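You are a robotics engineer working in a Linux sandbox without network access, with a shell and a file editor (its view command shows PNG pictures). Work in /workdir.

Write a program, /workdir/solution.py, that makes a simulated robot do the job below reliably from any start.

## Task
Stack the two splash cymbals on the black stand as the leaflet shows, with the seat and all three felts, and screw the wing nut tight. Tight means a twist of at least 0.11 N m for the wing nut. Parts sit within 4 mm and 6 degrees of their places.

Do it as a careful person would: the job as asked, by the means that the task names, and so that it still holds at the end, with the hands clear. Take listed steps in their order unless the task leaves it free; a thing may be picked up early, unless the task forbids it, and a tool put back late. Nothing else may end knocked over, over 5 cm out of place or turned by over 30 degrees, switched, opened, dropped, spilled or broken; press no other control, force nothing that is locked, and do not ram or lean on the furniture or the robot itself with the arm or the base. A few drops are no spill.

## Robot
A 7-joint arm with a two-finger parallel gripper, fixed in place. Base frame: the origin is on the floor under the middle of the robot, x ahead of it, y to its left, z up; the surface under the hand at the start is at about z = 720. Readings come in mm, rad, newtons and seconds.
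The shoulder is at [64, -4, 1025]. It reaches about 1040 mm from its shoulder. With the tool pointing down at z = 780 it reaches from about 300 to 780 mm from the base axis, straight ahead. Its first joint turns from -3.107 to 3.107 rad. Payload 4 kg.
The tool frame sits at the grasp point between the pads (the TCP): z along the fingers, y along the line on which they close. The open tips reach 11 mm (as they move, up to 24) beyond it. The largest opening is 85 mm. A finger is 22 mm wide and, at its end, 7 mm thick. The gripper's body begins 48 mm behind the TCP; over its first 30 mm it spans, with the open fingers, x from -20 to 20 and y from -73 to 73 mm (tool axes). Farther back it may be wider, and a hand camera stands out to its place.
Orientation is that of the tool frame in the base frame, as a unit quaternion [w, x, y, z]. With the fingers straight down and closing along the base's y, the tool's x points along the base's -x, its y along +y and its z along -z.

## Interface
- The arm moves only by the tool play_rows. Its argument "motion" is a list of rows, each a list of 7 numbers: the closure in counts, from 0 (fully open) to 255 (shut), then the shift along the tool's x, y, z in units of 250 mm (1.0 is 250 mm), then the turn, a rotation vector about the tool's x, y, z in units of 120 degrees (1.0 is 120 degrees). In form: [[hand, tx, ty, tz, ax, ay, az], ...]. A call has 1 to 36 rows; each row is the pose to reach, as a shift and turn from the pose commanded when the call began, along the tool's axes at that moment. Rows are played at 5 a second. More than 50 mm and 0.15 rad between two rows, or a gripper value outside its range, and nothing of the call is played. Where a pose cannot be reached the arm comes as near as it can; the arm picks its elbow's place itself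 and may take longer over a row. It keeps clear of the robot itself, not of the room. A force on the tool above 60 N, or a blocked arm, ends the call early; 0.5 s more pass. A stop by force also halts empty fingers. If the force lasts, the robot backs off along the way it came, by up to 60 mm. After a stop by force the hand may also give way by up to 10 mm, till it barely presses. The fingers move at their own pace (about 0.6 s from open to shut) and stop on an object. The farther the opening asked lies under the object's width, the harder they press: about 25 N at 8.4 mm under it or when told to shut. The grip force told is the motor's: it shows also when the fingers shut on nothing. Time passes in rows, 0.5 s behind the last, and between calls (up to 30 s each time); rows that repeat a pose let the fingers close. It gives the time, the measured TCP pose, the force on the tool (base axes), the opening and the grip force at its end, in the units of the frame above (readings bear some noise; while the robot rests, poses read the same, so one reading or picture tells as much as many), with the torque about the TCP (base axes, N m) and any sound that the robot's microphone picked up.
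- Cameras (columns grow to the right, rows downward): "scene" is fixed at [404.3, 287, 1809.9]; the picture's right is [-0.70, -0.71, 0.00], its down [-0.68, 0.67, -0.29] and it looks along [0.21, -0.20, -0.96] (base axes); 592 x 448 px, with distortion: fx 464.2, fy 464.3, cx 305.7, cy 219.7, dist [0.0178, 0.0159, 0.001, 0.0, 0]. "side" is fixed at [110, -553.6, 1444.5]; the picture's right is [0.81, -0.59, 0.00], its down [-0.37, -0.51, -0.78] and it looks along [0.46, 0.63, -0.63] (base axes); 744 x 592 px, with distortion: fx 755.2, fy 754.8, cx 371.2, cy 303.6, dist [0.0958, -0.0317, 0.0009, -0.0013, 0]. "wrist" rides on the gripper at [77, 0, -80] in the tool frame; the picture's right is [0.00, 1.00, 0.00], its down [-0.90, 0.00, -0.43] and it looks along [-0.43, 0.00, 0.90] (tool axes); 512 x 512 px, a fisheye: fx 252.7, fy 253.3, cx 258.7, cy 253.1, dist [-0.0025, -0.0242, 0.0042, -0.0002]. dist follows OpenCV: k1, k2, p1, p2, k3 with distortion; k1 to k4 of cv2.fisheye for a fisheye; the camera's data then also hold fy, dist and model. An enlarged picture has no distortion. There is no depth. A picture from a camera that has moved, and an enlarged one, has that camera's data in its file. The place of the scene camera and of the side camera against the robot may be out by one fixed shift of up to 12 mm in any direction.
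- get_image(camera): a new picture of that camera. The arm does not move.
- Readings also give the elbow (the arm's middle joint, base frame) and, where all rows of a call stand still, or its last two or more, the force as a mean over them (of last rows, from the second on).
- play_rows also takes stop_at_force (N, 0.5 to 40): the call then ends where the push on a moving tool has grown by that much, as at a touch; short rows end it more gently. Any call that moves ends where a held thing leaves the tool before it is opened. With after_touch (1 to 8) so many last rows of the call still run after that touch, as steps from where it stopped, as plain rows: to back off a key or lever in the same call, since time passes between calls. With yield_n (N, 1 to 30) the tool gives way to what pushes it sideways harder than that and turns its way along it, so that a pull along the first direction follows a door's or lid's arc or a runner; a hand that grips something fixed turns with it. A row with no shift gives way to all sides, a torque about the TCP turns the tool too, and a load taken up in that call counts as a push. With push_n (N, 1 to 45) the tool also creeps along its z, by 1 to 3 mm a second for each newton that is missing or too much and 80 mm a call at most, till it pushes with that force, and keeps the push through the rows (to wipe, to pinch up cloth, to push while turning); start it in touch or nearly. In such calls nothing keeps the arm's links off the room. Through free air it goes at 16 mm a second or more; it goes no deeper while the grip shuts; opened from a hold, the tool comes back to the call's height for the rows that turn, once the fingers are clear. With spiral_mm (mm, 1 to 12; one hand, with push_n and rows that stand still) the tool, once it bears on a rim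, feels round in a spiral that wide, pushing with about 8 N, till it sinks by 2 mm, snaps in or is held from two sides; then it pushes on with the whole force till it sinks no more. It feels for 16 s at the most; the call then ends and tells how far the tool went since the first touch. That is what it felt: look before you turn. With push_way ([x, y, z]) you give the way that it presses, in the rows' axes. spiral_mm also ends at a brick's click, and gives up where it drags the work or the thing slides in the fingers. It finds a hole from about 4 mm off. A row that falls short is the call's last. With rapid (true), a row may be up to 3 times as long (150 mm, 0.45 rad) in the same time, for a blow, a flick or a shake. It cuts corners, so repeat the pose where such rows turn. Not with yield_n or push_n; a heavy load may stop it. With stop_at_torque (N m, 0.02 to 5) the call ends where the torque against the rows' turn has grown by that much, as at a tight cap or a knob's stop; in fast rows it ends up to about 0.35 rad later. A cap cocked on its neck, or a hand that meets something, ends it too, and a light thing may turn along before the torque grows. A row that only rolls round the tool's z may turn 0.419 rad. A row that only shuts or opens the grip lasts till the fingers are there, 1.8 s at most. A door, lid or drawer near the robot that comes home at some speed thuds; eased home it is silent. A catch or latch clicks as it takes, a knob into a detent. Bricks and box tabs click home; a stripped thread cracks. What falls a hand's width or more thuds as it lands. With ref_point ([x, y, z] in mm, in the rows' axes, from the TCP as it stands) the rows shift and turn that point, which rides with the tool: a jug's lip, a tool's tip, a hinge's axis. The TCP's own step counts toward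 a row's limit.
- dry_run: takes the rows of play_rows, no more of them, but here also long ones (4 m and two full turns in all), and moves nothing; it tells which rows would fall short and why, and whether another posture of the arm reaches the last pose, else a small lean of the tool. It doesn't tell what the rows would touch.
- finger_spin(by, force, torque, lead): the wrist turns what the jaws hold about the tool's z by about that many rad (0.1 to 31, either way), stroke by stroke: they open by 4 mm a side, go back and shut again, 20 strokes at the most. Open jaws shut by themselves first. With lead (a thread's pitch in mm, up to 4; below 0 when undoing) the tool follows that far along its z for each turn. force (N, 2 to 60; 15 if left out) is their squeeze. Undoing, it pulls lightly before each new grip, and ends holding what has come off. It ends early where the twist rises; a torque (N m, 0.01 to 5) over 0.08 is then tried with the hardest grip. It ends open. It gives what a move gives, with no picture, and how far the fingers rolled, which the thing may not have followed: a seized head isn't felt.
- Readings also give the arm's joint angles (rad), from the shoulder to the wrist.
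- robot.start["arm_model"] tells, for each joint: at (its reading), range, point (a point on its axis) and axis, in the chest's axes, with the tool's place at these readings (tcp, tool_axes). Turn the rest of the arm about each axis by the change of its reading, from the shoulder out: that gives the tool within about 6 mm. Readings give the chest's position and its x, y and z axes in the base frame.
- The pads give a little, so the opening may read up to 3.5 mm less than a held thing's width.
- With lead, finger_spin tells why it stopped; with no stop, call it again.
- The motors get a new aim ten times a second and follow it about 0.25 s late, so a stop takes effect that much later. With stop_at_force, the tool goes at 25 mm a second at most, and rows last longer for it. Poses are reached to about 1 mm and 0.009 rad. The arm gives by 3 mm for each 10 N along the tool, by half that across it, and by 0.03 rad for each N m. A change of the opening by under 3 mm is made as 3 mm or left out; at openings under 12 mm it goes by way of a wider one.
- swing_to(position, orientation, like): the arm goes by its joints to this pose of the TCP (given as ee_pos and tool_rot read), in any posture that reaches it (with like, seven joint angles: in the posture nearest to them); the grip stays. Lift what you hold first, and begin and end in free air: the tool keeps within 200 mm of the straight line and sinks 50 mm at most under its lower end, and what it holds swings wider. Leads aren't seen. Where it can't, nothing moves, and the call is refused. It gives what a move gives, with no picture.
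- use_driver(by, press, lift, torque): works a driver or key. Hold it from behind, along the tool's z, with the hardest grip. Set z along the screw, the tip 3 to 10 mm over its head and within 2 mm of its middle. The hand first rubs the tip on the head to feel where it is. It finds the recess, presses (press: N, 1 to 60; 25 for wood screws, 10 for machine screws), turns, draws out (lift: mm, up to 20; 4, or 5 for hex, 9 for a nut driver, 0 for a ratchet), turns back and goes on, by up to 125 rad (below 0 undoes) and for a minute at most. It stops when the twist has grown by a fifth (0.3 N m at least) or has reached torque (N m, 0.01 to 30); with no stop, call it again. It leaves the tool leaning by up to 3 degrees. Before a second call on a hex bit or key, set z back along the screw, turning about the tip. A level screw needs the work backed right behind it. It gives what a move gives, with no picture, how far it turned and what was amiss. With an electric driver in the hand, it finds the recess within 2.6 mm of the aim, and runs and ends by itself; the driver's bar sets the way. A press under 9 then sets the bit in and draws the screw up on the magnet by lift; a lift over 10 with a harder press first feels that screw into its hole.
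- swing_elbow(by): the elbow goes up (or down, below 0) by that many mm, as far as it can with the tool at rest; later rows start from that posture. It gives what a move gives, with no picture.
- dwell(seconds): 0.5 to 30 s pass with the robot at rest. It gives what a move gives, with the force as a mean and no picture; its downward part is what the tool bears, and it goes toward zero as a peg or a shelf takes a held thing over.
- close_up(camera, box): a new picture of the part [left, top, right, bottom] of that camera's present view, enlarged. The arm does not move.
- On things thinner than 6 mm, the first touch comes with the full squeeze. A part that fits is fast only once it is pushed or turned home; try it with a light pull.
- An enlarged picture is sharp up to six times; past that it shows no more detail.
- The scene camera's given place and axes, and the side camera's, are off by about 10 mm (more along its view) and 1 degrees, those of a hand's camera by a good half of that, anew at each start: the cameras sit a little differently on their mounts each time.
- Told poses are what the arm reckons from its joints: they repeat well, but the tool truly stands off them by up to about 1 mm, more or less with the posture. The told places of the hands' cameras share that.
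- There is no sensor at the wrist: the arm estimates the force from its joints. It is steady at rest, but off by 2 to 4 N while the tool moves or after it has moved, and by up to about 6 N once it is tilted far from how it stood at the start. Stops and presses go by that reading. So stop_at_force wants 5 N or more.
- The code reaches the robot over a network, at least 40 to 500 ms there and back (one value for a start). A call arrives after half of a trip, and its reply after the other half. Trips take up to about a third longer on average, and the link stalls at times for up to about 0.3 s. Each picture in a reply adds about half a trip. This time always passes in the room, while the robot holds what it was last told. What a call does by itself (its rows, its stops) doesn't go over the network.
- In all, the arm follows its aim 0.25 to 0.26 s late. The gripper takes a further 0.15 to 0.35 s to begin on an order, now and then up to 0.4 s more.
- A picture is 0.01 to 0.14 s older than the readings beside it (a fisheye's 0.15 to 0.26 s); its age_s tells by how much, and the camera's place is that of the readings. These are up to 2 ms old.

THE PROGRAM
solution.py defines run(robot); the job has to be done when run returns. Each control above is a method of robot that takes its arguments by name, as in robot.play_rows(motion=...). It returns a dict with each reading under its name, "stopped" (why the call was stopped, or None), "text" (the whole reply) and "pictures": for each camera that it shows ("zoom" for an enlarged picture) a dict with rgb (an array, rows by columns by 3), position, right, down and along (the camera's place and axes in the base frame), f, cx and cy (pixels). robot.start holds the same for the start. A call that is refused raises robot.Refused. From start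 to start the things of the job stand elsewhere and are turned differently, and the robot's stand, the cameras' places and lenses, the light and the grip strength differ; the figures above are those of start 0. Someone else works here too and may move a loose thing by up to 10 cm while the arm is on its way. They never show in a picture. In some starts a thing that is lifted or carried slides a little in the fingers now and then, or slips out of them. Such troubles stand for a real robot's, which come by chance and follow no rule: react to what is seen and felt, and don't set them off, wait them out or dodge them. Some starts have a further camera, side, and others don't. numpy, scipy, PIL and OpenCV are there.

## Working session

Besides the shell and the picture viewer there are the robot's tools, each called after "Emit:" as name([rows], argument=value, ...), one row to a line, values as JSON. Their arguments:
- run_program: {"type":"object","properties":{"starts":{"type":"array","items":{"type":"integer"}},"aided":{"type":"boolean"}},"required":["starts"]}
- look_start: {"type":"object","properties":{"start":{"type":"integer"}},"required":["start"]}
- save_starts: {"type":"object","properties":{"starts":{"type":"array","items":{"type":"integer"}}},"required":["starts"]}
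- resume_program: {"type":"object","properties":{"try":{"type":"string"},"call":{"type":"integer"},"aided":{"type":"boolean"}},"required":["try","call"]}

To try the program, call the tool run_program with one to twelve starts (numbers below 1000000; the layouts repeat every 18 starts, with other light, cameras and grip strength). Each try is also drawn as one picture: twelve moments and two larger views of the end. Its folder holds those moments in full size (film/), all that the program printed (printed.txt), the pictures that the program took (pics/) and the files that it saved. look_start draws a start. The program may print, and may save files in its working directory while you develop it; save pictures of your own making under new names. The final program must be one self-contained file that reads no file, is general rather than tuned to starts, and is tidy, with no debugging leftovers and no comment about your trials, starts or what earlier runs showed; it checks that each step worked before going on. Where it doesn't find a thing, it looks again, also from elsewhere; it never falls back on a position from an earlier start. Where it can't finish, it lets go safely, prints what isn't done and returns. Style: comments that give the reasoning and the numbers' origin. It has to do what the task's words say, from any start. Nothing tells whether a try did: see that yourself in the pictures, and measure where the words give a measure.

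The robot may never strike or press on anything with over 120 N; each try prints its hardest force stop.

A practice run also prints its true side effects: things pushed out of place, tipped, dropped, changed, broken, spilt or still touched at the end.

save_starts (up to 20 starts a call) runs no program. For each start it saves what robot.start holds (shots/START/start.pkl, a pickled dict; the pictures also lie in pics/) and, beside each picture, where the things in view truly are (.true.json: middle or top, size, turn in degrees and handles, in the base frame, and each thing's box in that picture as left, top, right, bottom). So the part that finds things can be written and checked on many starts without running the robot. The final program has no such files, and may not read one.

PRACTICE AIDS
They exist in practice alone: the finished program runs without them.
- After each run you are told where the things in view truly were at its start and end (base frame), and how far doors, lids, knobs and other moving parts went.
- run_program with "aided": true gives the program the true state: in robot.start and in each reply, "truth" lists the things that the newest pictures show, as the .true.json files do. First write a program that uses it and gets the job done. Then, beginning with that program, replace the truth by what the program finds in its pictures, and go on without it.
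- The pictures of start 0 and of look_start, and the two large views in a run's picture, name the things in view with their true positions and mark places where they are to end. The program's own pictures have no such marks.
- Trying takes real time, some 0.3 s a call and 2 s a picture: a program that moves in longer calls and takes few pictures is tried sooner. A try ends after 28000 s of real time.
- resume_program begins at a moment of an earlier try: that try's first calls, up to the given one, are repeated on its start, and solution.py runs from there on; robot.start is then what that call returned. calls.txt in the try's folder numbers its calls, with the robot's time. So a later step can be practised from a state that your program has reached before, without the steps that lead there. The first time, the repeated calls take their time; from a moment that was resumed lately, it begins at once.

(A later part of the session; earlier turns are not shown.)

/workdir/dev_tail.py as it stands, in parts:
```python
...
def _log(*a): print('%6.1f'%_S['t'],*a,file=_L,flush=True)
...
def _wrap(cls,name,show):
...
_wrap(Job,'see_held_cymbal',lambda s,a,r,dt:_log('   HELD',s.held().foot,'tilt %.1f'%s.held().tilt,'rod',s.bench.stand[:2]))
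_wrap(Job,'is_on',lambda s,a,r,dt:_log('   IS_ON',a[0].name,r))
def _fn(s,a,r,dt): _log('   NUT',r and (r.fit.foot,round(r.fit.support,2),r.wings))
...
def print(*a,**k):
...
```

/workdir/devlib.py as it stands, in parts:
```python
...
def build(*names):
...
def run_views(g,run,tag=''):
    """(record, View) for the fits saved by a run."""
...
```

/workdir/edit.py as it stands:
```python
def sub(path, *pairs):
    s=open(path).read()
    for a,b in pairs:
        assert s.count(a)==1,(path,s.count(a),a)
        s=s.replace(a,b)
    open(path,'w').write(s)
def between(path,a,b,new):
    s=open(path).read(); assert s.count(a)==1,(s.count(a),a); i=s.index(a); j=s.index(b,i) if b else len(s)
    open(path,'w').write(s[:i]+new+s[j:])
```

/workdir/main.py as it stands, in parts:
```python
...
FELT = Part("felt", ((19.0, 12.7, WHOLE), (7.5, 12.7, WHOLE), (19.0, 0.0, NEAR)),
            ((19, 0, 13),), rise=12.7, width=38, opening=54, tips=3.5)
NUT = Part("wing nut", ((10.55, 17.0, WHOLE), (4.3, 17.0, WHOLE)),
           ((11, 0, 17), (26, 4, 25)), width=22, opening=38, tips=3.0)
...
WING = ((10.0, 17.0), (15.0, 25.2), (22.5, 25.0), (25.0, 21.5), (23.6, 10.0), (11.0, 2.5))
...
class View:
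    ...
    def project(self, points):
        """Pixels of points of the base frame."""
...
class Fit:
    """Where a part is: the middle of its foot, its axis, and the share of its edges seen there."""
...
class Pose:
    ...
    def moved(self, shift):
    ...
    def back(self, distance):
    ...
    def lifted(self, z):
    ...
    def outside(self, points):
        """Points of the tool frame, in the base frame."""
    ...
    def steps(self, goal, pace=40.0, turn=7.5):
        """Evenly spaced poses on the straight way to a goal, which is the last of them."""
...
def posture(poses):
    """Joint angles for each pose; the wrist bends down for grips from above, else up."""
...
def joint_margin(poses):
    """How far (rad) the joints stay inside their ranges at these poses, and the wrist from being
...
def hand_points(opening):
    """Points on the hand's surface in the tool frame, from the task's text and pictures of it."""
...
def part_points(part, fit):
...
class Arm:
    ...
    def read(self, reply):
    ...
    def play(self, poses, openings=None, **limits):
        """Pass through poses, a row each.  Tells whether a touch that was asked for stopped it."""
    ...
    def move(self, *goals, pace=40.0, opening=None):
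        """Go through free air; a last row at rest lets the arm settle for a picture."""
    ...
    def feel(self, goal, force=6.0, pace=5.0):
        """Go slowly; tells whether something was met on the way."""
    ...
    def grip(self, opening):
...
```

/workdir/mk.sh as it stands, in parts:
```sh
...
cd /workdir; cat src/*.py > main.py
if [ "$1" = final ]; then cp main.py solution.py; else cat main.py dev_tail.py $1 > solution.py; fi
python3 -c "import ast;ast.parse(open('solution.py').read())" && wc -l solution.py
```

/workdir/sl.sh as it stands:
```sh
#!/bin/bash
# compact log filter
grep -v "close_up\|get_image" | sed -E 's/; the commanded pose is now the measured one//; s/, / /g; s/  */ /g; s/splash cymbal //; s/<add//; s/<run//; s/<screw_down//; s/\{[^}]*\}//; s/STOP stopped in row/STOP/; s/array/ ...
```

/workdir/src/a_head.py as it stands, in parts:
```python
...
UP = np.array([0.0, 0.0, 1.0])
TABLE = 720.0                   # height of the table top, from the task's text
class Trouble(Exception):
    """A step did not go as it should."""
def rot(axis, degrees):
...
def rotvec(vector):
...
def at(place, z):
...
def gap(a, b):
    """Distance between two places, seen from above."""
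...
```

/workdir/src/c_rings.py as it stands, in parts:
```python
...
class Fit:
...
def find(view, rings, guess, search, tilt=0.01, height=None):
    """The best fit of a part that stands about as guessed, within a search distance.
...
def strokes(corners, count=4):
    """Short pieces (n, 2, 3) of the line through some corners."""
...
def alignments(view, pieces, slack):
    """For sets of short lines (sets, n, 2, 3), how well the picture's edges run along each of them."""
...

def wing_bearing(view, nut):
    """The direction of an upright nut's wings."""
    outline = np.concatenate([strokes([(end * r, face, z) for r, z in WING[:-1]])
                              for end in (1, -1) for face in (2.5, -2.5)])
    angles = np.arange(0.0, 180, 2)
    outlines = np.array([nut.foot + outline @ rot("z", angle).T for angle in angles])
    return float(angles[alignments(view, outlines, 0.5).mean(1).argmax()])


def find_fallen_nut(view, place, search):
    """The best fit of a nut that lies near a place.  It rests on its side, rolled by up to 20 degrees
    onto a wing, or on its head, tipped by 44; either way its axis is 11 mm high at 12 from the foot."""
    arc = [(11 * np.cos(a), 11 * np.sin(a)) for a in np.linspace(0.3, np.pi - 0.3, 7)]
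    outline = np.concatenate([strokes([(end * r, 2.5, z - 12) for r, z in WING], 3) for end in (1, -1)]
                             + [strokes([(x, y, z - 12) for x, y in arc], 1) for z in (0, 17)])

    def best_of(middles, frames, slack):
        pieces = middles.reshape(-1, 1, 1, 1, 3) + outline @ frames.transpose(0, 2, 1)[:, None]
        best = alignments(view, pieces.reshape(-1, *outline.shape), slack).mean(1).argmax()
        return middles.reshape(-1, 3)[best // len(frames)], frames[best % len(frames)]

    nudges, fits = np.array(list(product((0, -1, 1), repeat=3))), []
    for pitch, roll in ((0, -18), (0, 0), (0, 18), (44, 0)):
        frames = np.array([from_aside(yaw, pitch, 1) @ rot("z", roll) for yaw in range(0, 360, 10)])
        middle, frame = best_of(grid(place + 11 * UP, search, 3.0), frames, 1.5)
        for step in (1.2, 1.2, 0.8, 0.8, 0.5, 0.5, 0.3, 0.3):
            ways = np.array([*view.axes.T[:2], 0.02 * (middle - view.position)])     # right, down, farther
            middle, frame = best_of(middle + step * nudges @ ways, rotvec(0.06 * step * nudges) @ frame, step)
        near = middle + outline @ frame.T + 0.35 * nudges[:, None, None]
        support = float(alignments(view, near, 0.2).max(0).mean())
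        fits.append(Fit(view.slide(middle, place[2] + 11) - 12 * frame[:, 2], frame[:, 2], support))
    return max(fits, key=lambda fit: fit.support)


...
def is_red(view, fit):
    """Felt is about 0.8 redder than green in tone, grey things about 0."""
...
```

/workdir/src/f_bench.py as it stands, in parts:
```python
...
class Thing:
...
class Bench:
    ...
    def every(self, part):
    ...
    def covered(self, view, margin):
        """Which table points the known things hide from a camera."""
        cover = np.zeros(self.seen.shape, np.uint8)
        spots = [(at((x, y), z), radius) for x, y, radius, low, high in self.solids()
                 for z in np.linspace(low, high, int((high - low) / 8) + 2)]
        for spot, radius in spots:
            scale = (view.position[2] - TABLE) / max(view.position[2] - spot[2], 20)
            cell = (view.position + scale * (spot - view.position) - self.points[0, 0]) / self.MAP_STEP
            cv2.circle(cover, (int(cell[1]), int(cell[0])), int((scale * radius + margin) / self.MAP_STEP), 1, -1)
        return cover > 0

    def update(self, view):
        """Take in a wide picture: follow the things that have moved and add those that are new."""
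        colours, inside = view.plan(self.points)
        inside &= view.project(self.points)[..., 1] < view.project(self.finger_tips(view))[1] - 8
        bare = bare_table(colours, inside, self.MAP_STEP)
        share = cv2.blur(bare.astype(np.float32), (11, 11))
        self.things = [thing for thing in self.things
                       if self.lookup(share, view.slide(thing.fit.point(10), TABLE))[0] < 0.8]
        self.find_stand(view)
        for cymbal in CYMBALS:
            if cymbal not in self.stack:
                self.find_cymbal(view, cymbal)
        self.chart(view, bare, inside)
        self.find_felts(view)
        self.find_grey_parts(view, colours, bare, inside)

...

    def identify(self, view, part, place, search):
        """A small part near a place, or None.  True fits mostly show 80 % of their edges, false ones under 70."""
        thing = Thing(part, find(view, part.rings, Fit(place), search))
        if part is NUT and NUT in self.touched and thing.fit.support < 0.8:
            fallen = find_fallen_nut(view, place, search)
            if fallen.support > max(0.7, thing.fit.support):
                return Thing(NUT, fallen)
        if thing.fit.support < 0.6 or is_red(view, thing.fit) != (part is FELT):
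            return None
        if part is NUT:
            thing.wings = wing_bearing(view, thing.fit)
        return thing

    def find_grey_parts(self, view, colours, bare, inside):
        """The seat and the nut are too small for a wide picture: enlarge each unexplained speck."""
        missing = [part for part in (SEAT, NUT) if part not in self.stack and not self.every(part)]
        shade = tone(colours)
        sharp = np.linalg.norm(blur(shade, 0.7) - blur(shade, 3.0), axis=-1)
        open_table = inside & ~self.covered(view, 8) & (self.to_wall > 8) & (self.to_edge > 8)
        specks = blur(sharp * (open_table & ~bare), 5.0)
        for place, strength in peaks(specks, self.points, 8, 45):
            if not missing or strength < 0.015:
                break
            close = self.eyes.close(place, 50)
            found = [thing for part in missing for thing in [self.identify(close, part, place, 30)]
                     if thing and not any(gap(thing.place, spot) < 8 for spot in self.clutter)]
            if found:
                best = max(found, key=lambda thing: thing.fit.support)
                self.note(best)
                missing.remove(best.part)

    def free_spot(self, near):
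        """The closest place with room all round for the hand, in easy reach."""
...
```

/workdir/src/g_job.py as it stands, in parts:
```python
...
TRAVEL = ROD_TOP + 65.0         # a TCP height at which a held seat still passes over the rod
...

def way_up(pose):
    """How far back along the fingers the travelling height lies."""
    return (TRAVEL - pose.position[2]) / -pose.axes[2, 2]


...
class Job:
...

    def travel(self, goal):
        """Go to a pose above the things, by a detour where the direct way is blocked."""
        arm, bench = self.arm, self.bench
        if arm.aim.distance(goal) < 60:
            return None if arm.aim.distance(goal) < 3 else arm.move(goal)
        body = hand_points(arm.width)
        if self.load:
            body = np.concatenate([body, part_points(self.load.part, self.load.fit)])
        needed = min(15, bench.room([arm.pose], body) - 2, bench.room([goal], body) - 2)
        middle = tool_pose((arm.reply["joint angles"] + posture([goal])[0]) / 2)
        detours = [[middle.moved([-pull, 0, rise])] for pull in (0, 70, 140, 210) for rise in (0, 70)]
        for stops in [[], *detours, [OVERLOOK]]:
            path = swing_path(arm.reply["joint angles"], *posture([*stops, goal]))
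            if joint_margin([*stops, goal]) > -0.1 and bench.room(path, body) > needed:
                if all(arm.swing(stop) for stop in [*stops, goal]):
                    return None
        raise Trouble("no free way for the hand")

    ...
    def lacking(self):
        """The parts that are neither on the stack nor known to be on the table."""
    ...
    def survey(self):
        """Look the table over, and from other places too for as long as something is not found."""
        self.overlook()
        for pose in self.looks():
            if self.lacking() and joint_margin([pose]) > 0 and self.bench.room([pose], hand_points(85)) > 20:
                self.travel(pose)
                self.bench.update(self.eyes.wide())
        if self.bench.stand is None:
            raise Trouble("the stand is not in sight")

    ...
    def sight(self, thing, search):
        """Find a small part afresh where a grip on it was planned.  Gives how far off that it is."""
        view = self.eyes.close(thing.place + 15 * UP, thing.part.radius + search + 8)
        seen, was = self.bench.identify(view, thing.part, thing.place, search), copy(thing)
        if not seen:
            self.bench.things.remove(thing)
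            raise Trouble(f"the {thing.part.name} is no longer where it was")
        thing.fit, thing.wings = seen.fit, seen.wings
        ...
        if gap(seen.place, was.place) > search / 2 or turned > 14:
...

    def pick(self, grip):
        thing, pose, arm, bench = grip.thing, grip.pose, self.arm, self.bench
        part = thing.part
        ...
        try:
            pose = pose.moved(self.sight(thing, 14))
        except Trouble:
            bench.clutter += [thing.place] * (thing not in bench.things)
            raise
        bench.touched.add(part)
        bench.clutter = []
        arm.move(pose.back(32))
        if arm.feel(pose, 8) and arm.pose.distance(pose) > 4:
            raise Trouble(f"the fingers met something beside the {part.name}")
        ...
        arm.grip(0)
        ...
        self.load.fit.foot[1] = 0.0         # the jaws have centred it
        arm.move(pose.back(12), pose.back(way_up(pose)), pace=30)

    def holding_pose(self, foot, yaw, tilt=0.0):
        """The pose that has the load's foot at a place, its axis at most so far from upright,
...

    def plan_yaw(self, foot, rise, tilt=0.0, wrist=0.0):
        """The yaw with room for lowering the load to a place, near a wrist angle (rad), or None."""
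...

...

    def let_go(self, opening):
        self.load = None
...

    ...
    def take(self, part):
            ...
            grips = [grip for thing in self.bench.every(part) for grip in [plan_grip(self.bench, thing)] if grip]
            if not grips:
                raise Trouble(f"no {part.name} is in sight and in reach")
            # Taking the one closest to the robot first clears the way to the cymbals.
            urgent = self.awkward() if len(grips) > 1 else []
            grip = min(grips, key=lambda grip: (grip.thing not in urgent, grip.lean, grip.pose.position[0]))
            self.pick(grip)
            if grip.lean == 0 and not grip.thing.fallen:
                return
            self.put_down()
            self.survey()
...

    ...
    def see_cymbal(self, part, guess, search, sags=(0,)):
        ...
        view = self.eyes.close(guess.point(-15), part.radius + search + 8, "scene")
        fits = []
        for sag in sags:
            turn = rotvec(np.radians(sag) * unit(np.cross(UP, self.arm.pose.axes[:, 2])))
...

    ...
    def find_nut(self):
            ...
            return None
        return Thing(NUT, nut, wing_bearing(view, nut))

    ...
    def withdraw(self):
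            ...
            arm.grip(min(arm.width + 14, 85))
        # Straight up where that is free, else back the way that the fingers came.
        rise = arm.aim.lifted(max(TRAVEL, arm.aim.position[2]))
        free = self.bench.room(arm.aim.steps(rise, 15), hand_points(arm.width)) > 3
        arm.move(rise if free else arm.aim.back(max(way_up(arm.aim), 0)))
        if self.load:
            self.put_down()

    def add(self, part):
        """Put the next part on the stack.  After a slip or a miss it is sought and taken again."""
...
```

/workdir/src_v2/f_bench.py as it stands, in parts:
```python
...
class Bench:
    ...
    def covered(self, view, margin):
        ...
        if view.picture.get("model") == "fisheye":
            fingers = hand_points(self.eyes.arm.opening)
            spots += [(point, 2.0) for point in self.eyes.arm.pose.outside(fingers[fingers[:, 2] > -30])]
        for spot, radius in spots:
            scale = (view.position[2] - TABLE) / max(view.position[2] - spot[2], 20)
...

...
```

```bash
cd /workdir && python3 - <<'E'
from edit import *
sub('src/f_bench.py',
('''        inside &= view.project(self.points)[..., 1] < view.project(self.finger_tips(view))[1] - 8
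''','''        inside &= view.project(self.points)[..., 1] < view.picture["cy"] + 0.38 * view.picture["f"]    # the hand
'''),
('''        for spot, radius in spots:''','''        fingers = hand_points(self.eyes.arm.opening)
        spots += [(point, 2.0) for point in self.eyes.arm.pose.outside(fingers[fingers[:, 2] > -30])]
        for spot, radius in spots:'''),
('"""Which table points the known things hide from a camera."""','"""Which table points the known things and the fingers hide from the hand camera."""'))
sub('src/g_job.py',
('''def way_up(pose):
    """How far back along the fingers the travelling height lies."""
    return (TRAVEL - pose.position[2]) / -pose.axes[2, 2]''',
'''def way_up(pose):
    """How far back along the fingers the travelling height lies."""
    return max(TRAVEL - pose.position[2], 0) / -pose.axes[2, 2]'''),
('''        arm.move(pose.back(12), pose.back(way_up(pose)), pace=30)
''','''        arm.move(pose.back(12), pose.back(way_up(pose) if keep else 45 / -pose.axes[2, 2]), pace=30)
'''),
('''    def pick(self, grip):
''','''    def pick(self, grip, keep=False):
        """Take a small part up: to the travelling height to keep it, else just off the table."""
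'''),
('''            self.pick(grip)
            if grip.lean == 0 and not grip.thing.fallen:
                return
''','''            upright = grip.lean == 0 and not grip.thing.fallen
            self.pick(grip, keep=upright)
            if upright:
                return
'''),
('''        # Straight up where that is free, else back the way that the fingers came.
        rise = arm.aim.lifted(max(TRAVEL, arm.aim.position[2]))
        free = self.bench.room(arm.aim.steps(rise, 15), hand_points(arm.width)) > 3
        arm.move(rise if free else arm.aim.back(max(way_up(arm.aim), 0)))
        if self.load:
            self.put_down()
''','''        self.rise()
        if self.load:
            self.put_down()
'''),
('''    def travel(self, goal):
        """Go to a pose above the things, by a detour where the direct way is blocked."""
        arm, bench = self.arm, self.bench
''','''    def body(self):
        """Points of the hand and its load, in the tool frame."""
        load = [part_points(self.load.part, self.load.fit)] if self.load else []
        return np.concatenate([hand_points(self.arm.width), *load])

    def rise(self):
        """To the travelling height: straight up where that is free, else back along the fingers."""
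        aim = self.arm.aim
        if way_up(aim) > 3:
            path = aim.steps(aim.lifted(TRAVEL), 15)
            free = self.bench.room(path, hand_points(self.arm.width)) > 3 and joint_margin(path) > -0.1
            self.arm.move(path[-1] if free else aim.back(way_up(aim)))

    def travel(self, goal):
        """Go to a pose above the things, by a detour where the direct way is blocked."""
        arm, bench, body = self.arm, self.bench, self.body()
'''),
('''        body = hand_points(arm.width)
        if self.load:
            body = np.concatenate([body, part_points(self.load.part, self.load.fit)])
        needed''','''        needed'''))
between('src/g_job.py','    def plan_yaw','    def let_go','''    def plan_yaw(self, foot, rise, tilt=0.0, wrist=0.0, direct=False):
        """The yaw with room for lowering the load to a place, near a wrist angle (rad), or None.
        With direct, the straight way from here to the top of that descent has to be free too."""
        body, hand, options = self.body(), hand_points(self.arm.width + 16), []
        for yaw in range(0, 360, 10):
            pose = self.holding_pose(foot, yaw, tilt)
            path = [pose.moved(z * UP) for z in np.linspace(0, rise, 8)]
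            if pose.axes[2, 2] > -0.5 or joint_margin(path) < 0:
                continue
            room = self.bench.room(path, hand[hand[:, 2] < -20])        # the finger tips are meant to come close
            if direct:
                way = self.arm.aim.steps(path[-1], 20)
                smooth = np.abs(np.diff(posture([self.arm.aim, *way]), axis=0)).max() < 0.4
                room = min(room, self.bench.room(way, body) - 5) if smooth and joint_margin(way) > -0.1 else 0
            if room > 2:
                options.append((min(room, 20) - 4 * abs(posture([pose])[0, 6] - wrist), yaw))
        return max(options)[1] if options else None

    def put_down(self):
        """Stand the load on a free spot, by a low way if there is one.  A nut that was taken up lying is
        turned as far toward upright as the hand can lean; from 30 degrees it drops onto its foot."""
        arm = self.arm
        spot = self.bench.free_spot(at(arm.pose.position, TABLE))
        for low, tilt in [*product([True], range(0, 25, 4)), *product([False], range(0, 140, 4))]:
            foot = spot + (11 * np.sin(np.radians(tilt)) + 17 * max(-np.cos(np.radians(tilt)), 0)) * UP
            yaw = self.plan_yaw(foot, 45 if low else TRAVEL - TABLE, tilt, arm.reply["joint angles"][6], low)
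            if yaw is not None:
                break
        else:
            raise Trouble(f"no room to put the {self.load.part.name} down")
        pose = self.holding_pose(foot, yaw, tilt)
        if not low:
            self.rise()
            self.travel(pose.lifted(TRAVEL))
        arm.move(pose.moved(45 * UP), pose.moved(15 * UP))
        arm.feel(pose.moved(0.3 * UP))
        self.let_go(min(max(self.load.part.opening, arm.width + 16), 85))
        self.rise()

''')
s=open('dev_tail.py').read()
if 'PLAN_YAW' not in s:
    s=s.replace("_wrap(Job,'is_on'","_wrap(Job,'plan_yaw',lambda s,a,r,dt:r is not None and _log('   PLAN_YAW',a,r,'cpu %.1f'%dt))\n_wrap(Job,'is_on'")
    open('dev_tail.py','w').write(s)
E
./mk.sh x_drop.py
```

```text
1679 solution.py
```

Emit:
run_program(starts=[39,41,46,56], aided=true)

```text
start 39: the program ran to its end; ended at 80 s after 57 calls; force stops 0; side effects: none; picture: runs/019_start39/film.png
truly, at the start (base frame, mm): cymbal stand middle [651.0, -36.0, 795.0], turned 41.0 degrees; cymbal seat middle [441.0, 173.0, 743.0], turned 175.0 degrees; cymbal felt middle [601.0, 115.0, 726.0], turned -105.0 degrees; large splash cymbal middle [544.0, 279.0, 780.0], turned -93.0 degrees; cymbal felt middle [486.0, -22.0, 726.0], turned -144.0 degrees; small splash cymbal middle [496.0, -301.0, 781.0], turned -72.0 degrees; cymbal felt middle [627.0, -220.0, 726.0], turned -175.0 degrees; wing nut middle [388.0, -60.0, 732.0], turned 84.0 degrees; cymbal rest middle [496.0, -301.0, 760.0], turned -72.0 degrees
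truly, at the end (base frame, mm): cymbal stand middle [651.0, -36.0, 795.0], turned 41.0 degrees; cymbal seat middle [441.0, 173.0, 743.0], turned 175.0 degrees; cymbal felt middle [601.0, 115.0, 726.0], turned -105.0 degrees; large splash cymbal middle [544.0, 279.0, 780.0], turned -93.0 degrees; cymbal felt middle [486.0, -22.0, 726.0], turned -144.0 degrees; small splash cymbal middle [496.0, -301.0, 781.0], turned -72.0 degrees; cymbal felt middle [627.0, -220.0, 726.0], turned -175.0 degrees; wing nut middle [509.0, -113.0, 732.0], turned 97.0 degrees; cymbal rest middle [544.0, 279.0, 760.0], turned -93.0 degrees
TAKEN upright after 0
DROPPED
no wing nut is in sight and in reach
no wing nut is in sight and in reach
no wing nut is in sight and in reach
no wing nut is in sight and in reach
no wing nut is in sight and in reach
no wing nut is in sight and in reach
no wing nut is in sight and in reach
no wing nut is in sight and in reach
no wing nut is in sight and in reach
no wing nut is in sight and in reach
no wing nut is in sight and in reach

start 41: the program ran to its end; ended at 73 s after 52 calls; force stops 0; side effects: none; picture: runs/019_start41/film.png
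truly, at the start (base frame, mm): cymbal stand middle [713.0, -32.0, 795.0], turned 106.0 degrees; cymbal seat middle [858.0, -122.0, 743.0], turned -100.0 degrees; cymbal felt middle [715.0, -161.0, 726.0], turned 95.0 degrees; large splash cymbal middle [732.0, 275.0, 780.0], turned -100.0 degrees; cymbal felt middle [534.0, -222.0, 726.0], turned 152.0 degrees; small splash cymbal middle [793.0, -330.0, 781.0], turned -101.0 degrees; cymbal felt middle [561.0, 18.0, 726.0], turned 112.0 degrees; wing nut middle [647.0, -217.0, 732.0], turned 53.0 degrees
truly, at the end (base frame, mm): cymbal stand middle [713.0, -32.0, 795.0], turned 106.0 degrees; cymbal seat middle [858.0, -122.0, 743.0], turned -100.0 degrees; cymbal felt middle [715.0, -161.0, 726.0], turned 95.0 degrees; large splash cymbal middle [732.0, 275.0, 780.0], turned -100.0 degrees; cymbal felt middle [534.0, -222.0, 726.0], turned 152.0 degrees; small splash cymbal middle [793.0, -330.0, 781.0], turned -101.0 degrees; cymbal felt middle [561.0, 18.0, 726.0], turned 112.0 degrees; wing nut middle [647.0, -217.0, 732.0], turned 53.0 degrees
the wing nut has moved
no wing nut is in sight and in reach
no wing nut is in sight and in reach
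no wing nut is in sight and in reach
no wing nut is in sight and in reach
no wing nut is in sight and in reach
no wing nut is in sight and in reach
no wing nut is in sight and in reach
no wing nut is in sight and in reach
no wing nut is in sight and in reach
no wing nut is in sight and in reach
no wing nut is in sight and in reach

start 46: the program ran to its end; ended at 301 s after 164 calls; force stops 0; side effects: none; picture: runs/019_start46/film.png
truly, at the start (base frame, mm): cymbal stand middle [689.0, -7.0, 795.0], turned 108.0 degrees; cymbal seat middle [718.0, 137.0, 743.0], turned -99.0 degrees; cymbal felt middle [464.0, -188.0, 726.0], turned 125.0 degrees; large splash cymbal middle [582.0, 310.0, 780.0], turned -97.0 degrees; cymbal felt middle [458.0, -53.0, 726.0], turned 167.0 degrees; small splash cymbal middle [751.0, -214.0, 781.0], turned -65.0 degrees; cymbal felt middle [632.0, -147.0, 726.0], turned -70.0 degrees; wing nut middle [511.0, 112.0, 732.0], turned -124.0 degrees; cymbal rest middle [751.0, -214.0, 760.0], turned -65.0 degrees
truly, at the end (base frame, mm): cymbal stand middle [689.0, -7.0, 795.0], turned 108.0 degrees; cymbal seat middle [718.0, 137.0, 743.0], turned -99.0 degrees; cymbal felt middle [464.0, -188.0, 726.0], turned 125.0 degrees; large splash cymbal middle [582.0, 310.0, 780.0], turned -97.0 degrees; cymbal felt middle [458.0, -53.0, 726.0], turned 167.0 degrees; small splash cymbal middle [751.0, -214.0, 781.0], turned -65.0 degrees; cymbal felt middle [632.0, -147.0, 726.0], turned -70.0 degrees; wing nut middle [543.0, 65.0, 731.0], turned -161.0 degrees; cymbal rest middle [582.0, 310.0, 760.0], turned -97.0 degrees; cymbal rest middle [751.0, -214.0, 760.0], turned -65.0 degrees; leaflet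 middle [900.0, 324.0, 853.0], turned -91.0 degrees
the wing nut is no longer where it was
TAKEN upright after 0
DROPPED
TAKEN upright after 1
DROPPED
the wing nut has moved
the wing nut has moved
the wing nut has moved
the wing nut has moved
the wing nut has moved
the wing nut has moved
the wing nut has moved
the wing nut has moved
the wing nut has moved

start 56: the program ran to its end; ended at 291 s after 145 calls; force stops 0; side effects: none; picture: runs/019_start56/film.png
truly, at the start (base frame, mm): cymbal stand middle [599.0, -30.0, 795.0], turned 130.0 degrees; cymbal seat middle [450.0, 62.0, 743.0], turned 169.0 degrees; cymbal felt middle [468.0, -171.0, 726.0], turned 17.0 degrees; large splash cymbal middle [586.0, 341.0, 780.0], turned -67.0 degrees; cymbal felt middle [595.0, -181.0, 726.0], turned 98.0 degrees; small splash cymbal middle [628.0, -275.0, 781.0], turned -90.0 degrees; cymbal felt middle [629.0, 200.0, 726.0], turned -172.0 degrees; wing nut middle [444.0, -98.0, 732.0], turned -23.0 degrees; cymbal rest middle [628.0, -275.0, 760.0], turned -90.0 degrees
truly, at the end (base frame, mm): cymbal stand middle [670.0, -50.0, 796.0], turned 131.0 degrees; cymbal seat middle [450.0, 62.0, 743.0], turned 169.0 degrees; cymbal felt middle [468.0, -171.0, 726.0], turned 17.0 degrees; large splash cymbal middle [586.0, 341.0, 780.0], turned -67.0 degrees; cymbal felt middle [595.0, -181.0, 726.0], turned 98.0 degrees; small splash cymbal middle [628.0, -275.0, 781.0], turned -90.0 degrees; cymbal felt middle [629.0, 200.0, 726.0], turned -172.0 degrees; wing nut middle [370.0, -259.0, 732.0], turned -79.0 degrees; cymbal rest middle [628.0, -275.0, 760.0], turned -90.0 degrees
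TAKEN upright after 0
DROPPED
stopped in row 15: the held thing left the tool; the commanded pose is now the measured one
TAKEN upright after 1
DROPPED
TAKEN upright after 2
DROPPED
TAKEN upright after 3
DROPPED
TAKEN upright after 4
```

```bash
cd /workdir && f() { grep "TRUE wing\|FALLEN f.*sup 0.[6-9]\|GRIP\|PRINT\|FIND.*sight\|FIND.*nut.*sup 0.[6-9]\|PLAN_YAW" | head -$1 | W=118 ./sl.sh | sed 's/identify<//'; }; echo == 39; awk '/DROPPED/{f=1} f' runs/019_start39/log.txt | f 4; echo == 41; cat runs/019_start41/log.txt | f 10; echo == 46;  cat runs/019_start46/log.txt | f 7; awk '/TAKEN upright after 1/{f=1} f' runs/019_start46/log.txt | f 20 | tail -15; echo == 56; awk '/DROPPED/{f=1} f' runs/019_start56/log.txt | grep "TRUE wing\|GRIP\|PRINT\|PLAN_YAW\|TRUE cymbal st\|put_down" | head -44 | W=118 ./sl.sh
```

```text
== 39
 58.8 PRINT DROPPED
 64.1 FALLEN f022 find_grey_parts<update [1007.3 194.3 731. ] dir 105 tilt 151 sup 0.71
 64.1 GRIP wing nut [1008.8 188.7 741.5] None
 64.1 PRINT no wing nut is in sight and in reach
== 41
 7.9 TRUE wing nut [647.0 -217.0 732.0] tilt 0 yaw 53.0 [720.0 745.0]
 7.9 FIND f003 find_grey_parts<update nut [ 895. -130.5 720. ] d [13. -4.5 0. ] tilt 0.0 sup 0.64
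 26.3 FIND f018 find_grey_parts<update nut [ 524.3 -198.2 720. ] d [-7.7 3.8 0. ] tilt 0.0 sup 0.69
 36.1 GRIP wing nut [ 524.3 -198.2 720. ] (58 3 ([ 0.2 1.1 0. 1.7 1.2 1.1 -2.8]))
 48.5 FIND f021 sight<pick nut [ 527.7 -204.9 720. ] d [ 3.4 -6.7 0. ] tilt 0.0 sup 0.61
 48.5 PRINT the wing nut has moved
 60.2 GRIP wing nut [ 527.7 -204.9 720. ] None
 60.2 PRINT no wing nut is in sight and in reach
 60.2 GRIP wing nut [ 527.7 -204.9 720. ] None
 60.2 PRINT no wing nut is in sight and in reach
== 46
 8.8 TRUE wing nut [511.0 112.0 732.0] tilt 0 yaw -124.0 [720.0 745.0]
 8.8 FIND f004 find_grey_parts<update nut [512.8 106.1 720. ] d [-1.2 -3.9 0. ] tilt 0.0 sup 0.93
 27.3 FIND f008 find_grey_parts<update nut [511. 111.8 720. ] d [-1. -6.2 0. ] tilt 0.0 sup 0.96
 35.8 GRIP wing nut [511. 111.8 720. ] (0 54 ([ 0.2 0.8 0. 1.8 -0. 0.6 0.7]))
 42.8 TRUE wing nut [513.0 60.0 732.0] tilt 0 yaw -127.0 [720.0 745.0]
 42.8 FIND f011 sight<pick nut [525. 97.6 720. ] d [ 14. -14.3 0. ] tilt 0.0 sup 0.22
 42.8 PRINT the wing nut is no longer where it was
 135.1 FALLEN f029 find_grey_parts<update [562. 76. 731.] dir -79 tilt 132 sup 0.81
 135.1 GRIP wing nut [560.3 84.7 739.1] (15 32 ([-0. 0.9 0. 1.6 -0.4 0.8 -1.1]))
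 143.8 FIND f030 sight<pick nut [550.7 66.8 720. ] d [-11.3 -9.2 0. ] tilt 0.0 sup 0.55
 143.8 FALLEN f031 sight<pick [562.2 75.1 731. ] dir -80 tilt 127 sup 0.90
 148.3 FIND f032 sight<pick nut [564.1 68.9 720. ] d [ 1.9 -6.2 0. ] tilt 0.0 sup 0.85
 148.3 PRINT the wing nut has moved
 156.6 GRIP wing nut [564.1 68.9 720. ] (0 37 ([ 0.1 0.8 0. 1.6 0. 0.7 -0.5]))
 162.3 FIND f034 sight<pick nut [549.7 71.3 720. ] d [-14.4 2.4 0. ] tilt 0.0 sup 0.44
 162.3 FALLEN f035 sight<pick [563. 75.4 731. ] dir -82 tilt 133 sup 0.84
 162.3 PRINT the wing nut has moved
 170.2 GRIP wing nut [561.7 84.1 739.2] (15 32 ([-0. 0.9 0. 1.6 -0.4 0.7 -1.1]))
 177.3 FIND f037 sight<pick nut [565.1 68.9 720. ] d [ 2.1 -6.6 0. ] tilt 0.0 sup 0.55
 177.3 FALLEN f038 sight<pick [562.1 75.3 731. ] dir -80 tilt 126 sup 0.90
 181.8 FIND f039 sight<pick nut [563.2 67.6 720. ] d [ 1.1 -7.7 0. ] tilt 0.0 sup 0.80
 181.8 FALLEN f040 sight<pick [562.3 74.5 731. ] dir -80 tilt 126 sup 0.93
== 56
 60.4 PRINT DROPPED
 63.4 GRIP wing nut [446.9 -68.7 729.8] (15 40 ([0. 0.8 0. 1.9 0.4 0.6 0.7]))
 81.0 TRUE wing nut [453.0 -58.0 731.0] tilt 90 yaw -29.0 [720.0 742.0]
 82.6 TRUE wing nut [459.0 -47.0 776.0] tilt 90 yaw -29.0 [765.0 788.0]
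 82.6 PLAN_YAW (([460. -40. 723.]) 45 16 0.777 True) 120 cpu 0.0
 86.5 #42 move<put_down<take 15 p [464.3 -46.4 762.6] F [1.1 -0.9 2.6] Tz 0.31 w 28.1 3.1 q3/7 -0.712 2.353 STOP 15: t
 86.5 TRUE wing nut [461.0 -34.0 733.0] tilt 0 yaw 59.0 [720.0 745.0]
 86.5 PRINT stopped in row 15: the held thing left the tool
 87.8 TRUE wing nut [461.0 -34.0 732.0] tilt 0 yaw 60.0 [720.0 745.0]
 99.4 GRIP wing nut [461.5 -35. 720. ] (0 47 ([-0.1 0.7 0. 2. -0. 0.4 1.1]))
 114.0 TRUE wing nut [462.0 -35.0 733.0] tilt 1 yaw 60.0 [720.0 745.0]
 116.5 TRUE wing nut [462.0 -35.0 922.0] tilt 1 yaw 60.0 [909.0 935.0]
 116.5 PRINT TAKEN upright after 1
 124.3 TRUE wing nut [460.0 -40.0 921.0] tilt 1 yaw -77.0 [908.0 934.0]
 126.5 TRUE wing nut [450.0 -43.0 819.0] tilt 38 yaw -77.0 [802.0 836.0]
 128.7 TRUE wing nut [387.0 -74.0 731.0] tilt 90 yaw -89.0 [716.0 746.0]
 130.3 PRINT DROPPED
 135.1 GRIP wing nut [399.8 -75.2 729.1] (0 62 ([-0.2 0.7 0. 2.2 -0. 0.2 0.1]))
 150.8 TRUE wing nut [387.0 -75.0 731.0] tilt 90 yaw -89.0 [716.0 746.0]
 152.4 TRUE wing nut [387.0 -75.0 777.0] tilt 90 yaw -89.0 [762.0 792.0]
 152.4 PLAN_YAW (([410. -90. 727.1]) 216.0 40 0.087 False) 30 cpu 0.0
 154.4 #74 move<rise<put_down 5 p [383.7 -76.0 936.4] F [0.0 -0.8 -2.5] Tz -0.13 w 50.5 28.3 q3/7 0.019 0.075 
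 154.4 TRUE wing nut [387.0 -75.0 924.0] tilt 90 yaw -89.0 [909.0 939.0]
 157.6 TRUE wing nut [401.0 -92.0 926.0] tilt 39 yaw -45.0 [907.0 945.0]
 159.6 #76 move<put_down<take 6 p [407.9 -88.1 761.2] F [-1.6 0.3 -1.1] Tz 0.19 w 50.5 29.0 q3/7 0.003 0.098 
 159.6 TRUE wing nut [402.0 -92.0 751.0] tilt 39 yaw -45.0 [732.0 770.0]
 161.1 #77 feel<put_down<take 3  p [408.3 -88.6 747.1] F [-1.4 2.9 0.1] Tz 0.48 w 50.5 29.0 q3/7 0.005 0.089 
 161.1 TRUE wing nut [402.0 -93.0 737.0] tilt 39 yaw -45.0 [717.0 756.0]
 162.8 #78 grip<let_go<put_down 3 p [408.0 -88.5 747.2] F [-1.3 2.8 0.7] Tz 0.48 w 66.7 0.1 q3/7 0.005 0.091 
 162.8 TRUE wing nut [412.0 -84.0 732.0] tilt 0 yaw -49.0 [720.0 745.0]
 164.8 #79 move<rise<put_down 6 p [407.4 -88.6 936.4] F [-2.0 1.7 0.4] Tz 0.46 w 66.7 0.2 q3/7 0.005 0.234 
 170.1 GRIP wing nut [412.3 -85.2 720. ] (0 61 ([-0.2 0.7 0. 2.1 0. 0.3 -0.6]))
 183.0 TRUE wing nut [411.0 -84.0 733.0] tilt 1 yaw -49.0 [720.0 745.0]
 185.4 TRUE wing nut [412.0 -84.0 922.0] tilt 1 yaw -49.0 [909.0 935.0]
 185.4 PRINT TAKEN upright after 2
 191.9 TRUE wing nut [410.0 -91.0 922.0] tilt 1 yaw 58.0 [909.0 934.0]
 193.5 TRUE wing nut [403.0 -88.0 816.0] tilt 21 yaw 58.0 [800.0 832.0]
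 195.7 TRUE wing nut [410.0 -96.0 732.0] tilt 0 yaw 45.0 [720.0 745.0]
 197.3 PRINT DROPPED
 202.4 GRIP wing nut [410.3 -97.7 720. ] (0 35 ([-0.3 0.7 0. 2.1 -0. 0.3 1.1]))
 216.6 TRUE wing nut [412.0 -98.0 733.0] tilt 0 yaw 45.0 [720.0 745.0]
 218.9 TRUE wing nut [411.0 -97.0 923.0] tilt 0 yaw 44.0 [910.0 935.0]
 218.9 PRINT TAKEN upright after 3
 223.4 TRUE wing nut [410.0 -90.0 923.0] tilt 0 yaw -23.0 [910.0 935.0]
```

```bash
cd /workdir && cat > t13.py <<'E'
from devlib import *
g=build(); globals().update(g)
nudges=np.array(list(product((0,-1,1),repeat=3)))
def wsup(view,nut,mode):
    a=wing_bearing(view,nut); R=rot('z',a)
    side=np.sign((view.position-nut.foot)@R[:,1])
    o=np.concatenate([strokes([(e*r,2.5*side,z) for r,z in WING[:5]],3) for e in (1,-1)]+[strokes([(e*r,-2.5*side,z) for r,z in WING[:3]],3) for e in (1,-1)])
    return float(alignments(view,nut.foot+o@R.T+mode*nudges[:,None,None],0.2).max(0).mean())
R={'lying':[],'upright':[],'other':[]}
for run in [f'016_start{s}' for s in range(44,56)]+['018_start39','018_start41','018_start42','018_start46','019_start41','019_start46','019_start56','019_start39']:
    for d,v in run_views(g,run,'' ):
        if not d['tag'].endswith('_nut') or 'line_up' in d['tag'] or d['support']<0.55: continue
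        T=[t for t in d['truth'] if t['name']=='wing nut']
        near=T and gap(T[0]['centre'],d['foot'])<18
        k='other' if not near else 'lying' if T[0]['tilt']>45 else 'upright'
        F=Fit(d['foot'],d['axis'])
        R[k].append((d['support'],wsup(v,F,.35),wsup(v,F,.6)))
for k,v in R.items():
    v=np.array(v); print(k,len(v))
    for c in (v[:,0],v[:,1],v[:,2],(v[:,0]+v[:,2])/2): print('   ',np.percentile(c,[0,3,10,50,90,97,100]))
E
python3 t13.py
```

```text
lying 33
    [0.55 0.55 0.56 0.65 0.87 0.89 0.9 ]
    [0.1  0.11 0.17 0.23 0.3  0.33 0.35]
    [0.14 0.15 0.19 0.29 0.36 0.41 0.43]
    [0.35 0.37 0.4  0.47 0.59 0.6  0.62]
upright 103
    [0.65 0.81 0.88 0.93 0.97 0.99 0.99]
    [0.68 0.69 0.74 0.81 0.86 0.88 0.91]
    [0.75 0.75 0.79 0.85 0.9  0.91 0.94]
    [0.71 0.83 0.85 0.89 0.92 0.93 0.96]
other 31
    [0.56 0.56 0.57 0.61 0.69 0.72 0.91]
    [0.04 0.07 0.12 0.23 0.49 0.62 0.77]
    [0.08 0.08 0.13 0.28 0.54 0.71 0.84]
    [0.35 0.35 0.38 0.44 0.56 0.71 0.87]
```

```bash
cd /workdir && python3 - <<'E'
from edit import *
between('src/c_rings.py','def wing_bearing','def find_fallen_nut','''NUDGES = np.array(list(product((0, -1, 1), repeat=3)))


def outline_support(view, outline, play):
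    """The share of an outline that has an edge along it, within some play."""
    return float(alignments(view, outline + play * NUDGES[:, None, None], 0.2).max(0).mean())


def find_wings(view, nut):
    """The direction of an upright nut's wings, and how much of their outline shows."""
    def face(side, corners):
        return np.concatenate([strokes([(end * r, 2.5 * side, z) for r, z in corners]) for end in (1, -1)])

    angles = np.arange(0.0, 180, 2)
    both = np.concatenate([face(1, WING[:-1]), face(-1, WING[:-1])])
    angle = angles[alignments(view, np.array([nut.foot + both @ rot("z", a).T for a in angles]), 0.5).mean(1).argmax()]
    near = np.sign((view.position - nut.foot) @ rot("z", angle)[:, 1])
    in_view = np.concatenate([face(near, WING[:-1]), face(-near, WING[:3])])
    return float(angle), outline_support(view, nut.foot + in_view @ rot("z", angle).T, 0.6)


''')
sub('src/c_rings.py',
('''    nudges, fits = np.array(list(product((0, -1, 1), repeat=3))), []
''','''    fits = []
'''),
('best_of(middle + step * nudges @ ways, rotvec(0.06 * step * nudges) @ frame, step)','best_of(middle + step * NUDGES @ ways, rotvec(0.06 * step * NUDGES) @ frame, step)'),
('''        near = middle + outline @ frame.T + 0.35 * nudges[:, None, None]
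        support = float(alignments(view, near, 0.2).max(0).mean())
''','''        support = outline_support(view, middle + outline @ frame.T, 0.35)
'''))
between('src/f_bench.py','    def identify','    def find_grey_parts','''    def identify(self, view, part, place, search):
        """A small part near a place, or None.  A true fit shows about 85 % of its edges."""
        thing = Thing(part, find(view, part.rings, Fit(place), search))
        if part is NUT:
            thing.wings, winged = find_wings(view, thing.fit)
            thing.fit.support = min(thing.fit.support, winged)      # small rings alone fit many things
        if thing.fit.support > 0.6 and is_red(view, thing.fit) == (part is FELT):
            return thing
        if part is NUT and NUT in self.touched:
            fallen = find_fallen_nut(view, place, search)
            if fallen.support > 0.72:
                return Thing(NUT, fallen)
        return None

    def forget(self, thing):
        """Drop a thing that is not there after all, and don't take its like for it again."""
        self.things.remove(thing)
        self.clutter.append(thing.place)

''')
sub('src/g_job.py',
('Thing(NUT, nut, wing_bearing(view, nut))','Thing(NUT, nut, find_wings(view, nut)[0])'),
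('''            self.bench.things.remove(thing)
            raise Trouble(f"the {thing.part.name} is no longer''','''            self.bench.forget(thing)
            raise Trouble(f"the {thing.part.name} is no longer'''),
('''        try:
            pose = pose.moved(self.sight(thing, 14))
        except Trouble:
            bench.clutter += [thing.place] * (thing not in bench.things)
            raise
        bench.touched.add(part)
        bench.clutter = []
''','''        pose = pose.moved(self.sight(thing, 14))
        bench.touched.add(part)
'''),
('''            if not grips:
                raise''','''            if not grips:
                for thing in self.bench.every(part):
                    self.bench.forget(thing)
                raise'''),
('''        if self.bench.stand is None:
            raise Trouble("the stand is not in sight")''','''        if self.lacking():
            self.bench.clutter = []     # what was dismissed may have been the part after all
        if self.bench.stand is None:
            raise Trouble("the stand is not in sight")'''))
E
grep -n "wing_bearing" src/*.py; ./mk.sh x_drop.py
```

```text
1695 solution.py
```

Emit:
run_program(starts=[39,41,46,57], aided=true)

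```text
start 39: the program ran to its end; ended at 325 s after 170 calls; force stops 0; side effects: none; picture: runs/020_start39/film.png
truly, at the start (base frame, mm): cymbal stand middle [651.0, -36.0, 795.0], turned 41.0 degrees; cymbal seat middle [441.0, 173.0, 743.0], turned 175.0 degrees; cymbal felt middle [601.0, 115.0, 726.0], turned -105.0 degrees; large splash cymbal middle [544.0, 279.0, 780.0], turned -93.0 degrees; cymbal felt middle [486.0, -22.0, 726.0], turned -144.0 degrees; small splash cymbal middle [496.0, -301.0, 781.0], turned -72.0 degrees; cymbal felt middle [627.0, -220.0, 726.0], turned -175.0 degrees; wing nut middle [388.0, -60.0, 732.0], turned 84.0 degrees; cymbal rest middle [496.0, -301.0, 760.0], turned -72.0 degrees
truly, at the end (base frame, mm): cymbal stand middle [651.0, -36.0, 796.0], turned 41.0 degrees; cymbal seat middle [441.0, 173.0, 743.0], turned 175.0 degrees; cymbal felt middle [601.0, 115.0, 726.0], turned -105.0 degrees; large splash cymbal middle [544.0, 279.0, 780.0], turned -93.0 degrees; cymbal felt middle [486.0, -22.0, 726.0], turned -144.0 degrees; small splash cymbal middle [496.0, -301.0, 781.0], turned -72.0 degrees; cymbal felt middle [627.0, -220.0, 726.0], turned -175.0 degrees; wing nut middle [501.0, -150.0, 732.0], turned 109.0 degrees; cymbal rest middle [496.0, -301.0, 760.0], turned -72.0 degrees
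TAKEN upright after 0
DROPPED
TAKEN upright after 1
DROPPED
TAKEN upright after 2
DROPPED
no wing nut is in sight and in reach
TAKEN upright after 3
the arm fell short of its pose
TAKEN upright after 3
DROPPED
TAKEN upright after 4

start 41: the program ran to its end; ended at 316 s after 187 calls; force stops 0; side effects: stack nut is still touched; picture: runs/020_start41/film.png
truly, at the start (base frame, mm): cymbal stand middle [713.0, -32.0, 795.0], turned 106.0 degrees; cymbal seat middle [858.0, -122.0, 743.0], turned -100.0 degrees; cymbal felt middle [715.0, -161.0, 726.0], turned 95.0 degrees; large splash cymbal middle [732.0, 275.0, 780.0], turned -100.0 degrees; cymbal felt middle [534.0, -222.0, 726.0], turned 152.0 degrees; small splash cymbal middle [793.0, -330.0, 781.0], turned -101.0 degrees; cymbal felt middle [561.0, 18.0, 726.0], turned 112.0 degrees; wing nut middle [647.0, -217.0, 732.0], turned 53.0 degrees
truly, at the end (base frame, mm): cymbal stand middle [713.0, -32.0, 796.0], turned 106.0 degrees; cymbal seat middle [858.0, -122.0, 743.0], turned -100.0 degrees; cymbal felt middle [715.0, -161.0, 726.0], turned 95.0 degrees; large splash cymbal middle [732.0, 275.0, 780.0], turned -100.0 degrees; cymbal felt middle [534.0, -222.0, 726.0], turned 152.0 degrees; small splash cymbal middle [793.0, -330.0, 781.0], turned -101.0 degrees; cymbal felt middle [561.0, 18.0, 726.0], turned 112.0 degrees; wing nut middle [538.0, -106.0, 733.0], turned -40.0 degrees; cymbal rest middle [793.0, -330.0, 760.0], turned -101.0 degrees; cymbal rest middle [732.0, 275.0, 760.0], turned -100.0 degrees
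TAKEN upright after 0
the arm fell short of its pose
the arm fell short of its pose
the arm fell short of its pose
the arm fell short of its pose
the arm fell short of its pose
the arm fell short of its pose
TAKEN upright after 0
DROPPED
stopped in row 6: the held thing left the tool; the commanded pose is now the measured one
TAKEN upright after 1
DROPPED
the jaws missed the wing nut
the wing nut is no longer where it was
the jaws missed the wing nut

start 46: the program ran to its end; ended at 261 s after 139 calls; force stops 0; side effects: none; picture: runs/020_start46/film.png
truly, at the start (base frame, mm): cymbal stand middle [689.0, -7.0, 795.0], turned 108.0 degrees; cymbal seat middle [718.0, 137.0, 743.0], turned -99.0 degrees; cymbal felt middle [464.0, -188.0, 726.0], turned 125.0 degrees; large splash cymbal middle [582.0, 310.0, 780.0], turned -97.0 degrees; cymbal felt middle [458.0, -53.0, 726.0], turned 167.0 degrees; small splash cymbal middle [751.0, -214.0, 781.0], turned -65.0 degrees; cymbal felt middle [632.0, -147.0, 726.0], turned -70.0 degrees; wing nut middle [511.0, 112.0, 732.0], turned -124.0 degrees; cymbal rest middle [751.0, -214.0, 760.0], turned -65.0 degrees
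truly, at the end (base frame, mm): cymbal stand middle [689.0, -7.0, 795.0], turned 108.0 degrees; cymbal seat middle [718.0, 137.0, 743.0], turned -99.0 degrees; cymbal felt middle [464.0, -188.0, 726.0], turned 125.0 degrees; large splash cymbal middle [582.0, 310.0, 780.0], turned -97.0 degrees; cymbal felt middle [458.0, -53.0, 726.0], turned 167.0 degrees; small splash cymbal middle [751.0, -214.0, 781.0], turned -65.0 degrees; cymbal felt middle [632.0, -147.0, 726.0], turned -70.0 degrees; wing nut middle [409.0, 100.0, 732.0], turned -91.0 degrees; cymbal rest middle [582.0, 310.0, 760.0], turned -97.0 degrees
TAKEN upright after 0
DROPPED
the jaws missed the wing nut
the wing nut is no longer where it was
TAKEN upright after 1
DROPPED
TAKEN upright after 2
DROPPED
TAKEN upright after 3
DROPPED
TAKEN upright after 4

start 57: the program ran to its end; ended at 333 s after 194 calls; force stops 0; side effects: none; picture: runs/020_start57/film.png
truly, at the start (base frame, mm): cymbal stand middle [651.0, -36.0, 795.0], turned 41.0 degrees; cymbal seat middle [441.0, 173.0, 743.0], turned 175.0 degrees; cymbal felt middle [601.0, 115.0, 726.0], turned -105.0 degrees; large splash cymbal middle [544.0, 279.0, 780.0], turned -93.0 degrees; cymbal felt middle [486.0, -22.0, 726.0], turned -144.0 degrees; small splash cymbal middle [496.0, -301.0, 781.0], turned -72.0 degrees; cymbal felt middle [627.0, -220.0, 726.0], turned -175.0 degrees; wing nut middle [388.0, -60.0, 732.0], turned 84.0 degrees; cymbal rest middle [544.0, 279.0, 760.0], turned -93.0 degrees; cymbal rest middle [496.0, -301.0, 760.0], turned -72.0 degrees
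truly, at the end (base frame, mm): cymbal stand middle [651.0, -36.0, 795.0], turned 41.0 degrees; cymbal seat middle [441.0, 173.0, 743.0], turned 175.0 degrees; cymbal felt middle [601.0, 115.0, 726.0], turned -105.0 degrees; large splash cymbal middle [544.0, 279.0, 780.0], turned -93.0 degrees; cymbal felt middle [481.0, -22.0, 726.0], turned -138.0 degrees; small splash cymbal middle [496.0, -301.0, 781.0], turned -72.0 degrees; cymbal felt middle [627.0, -220.0, 726.0], turned -175.0 degrees; wing nut middle [471.0, -151.0, 732.0], turned 149.0 degrees; cymbal rest middle [496.0, -301.0, 760.0], turned -72.0 degrees
TAKEN upright after 0
DROPPED
TAKEN upright after 1
DROPPED
TAKEN upright after 2
DROPPED
TAKEN upright after 3
the held thing left the tool; the commanded pose is now the measured one
TAKEN upright after 3
DROPPED
TAKEN upright after 4
```

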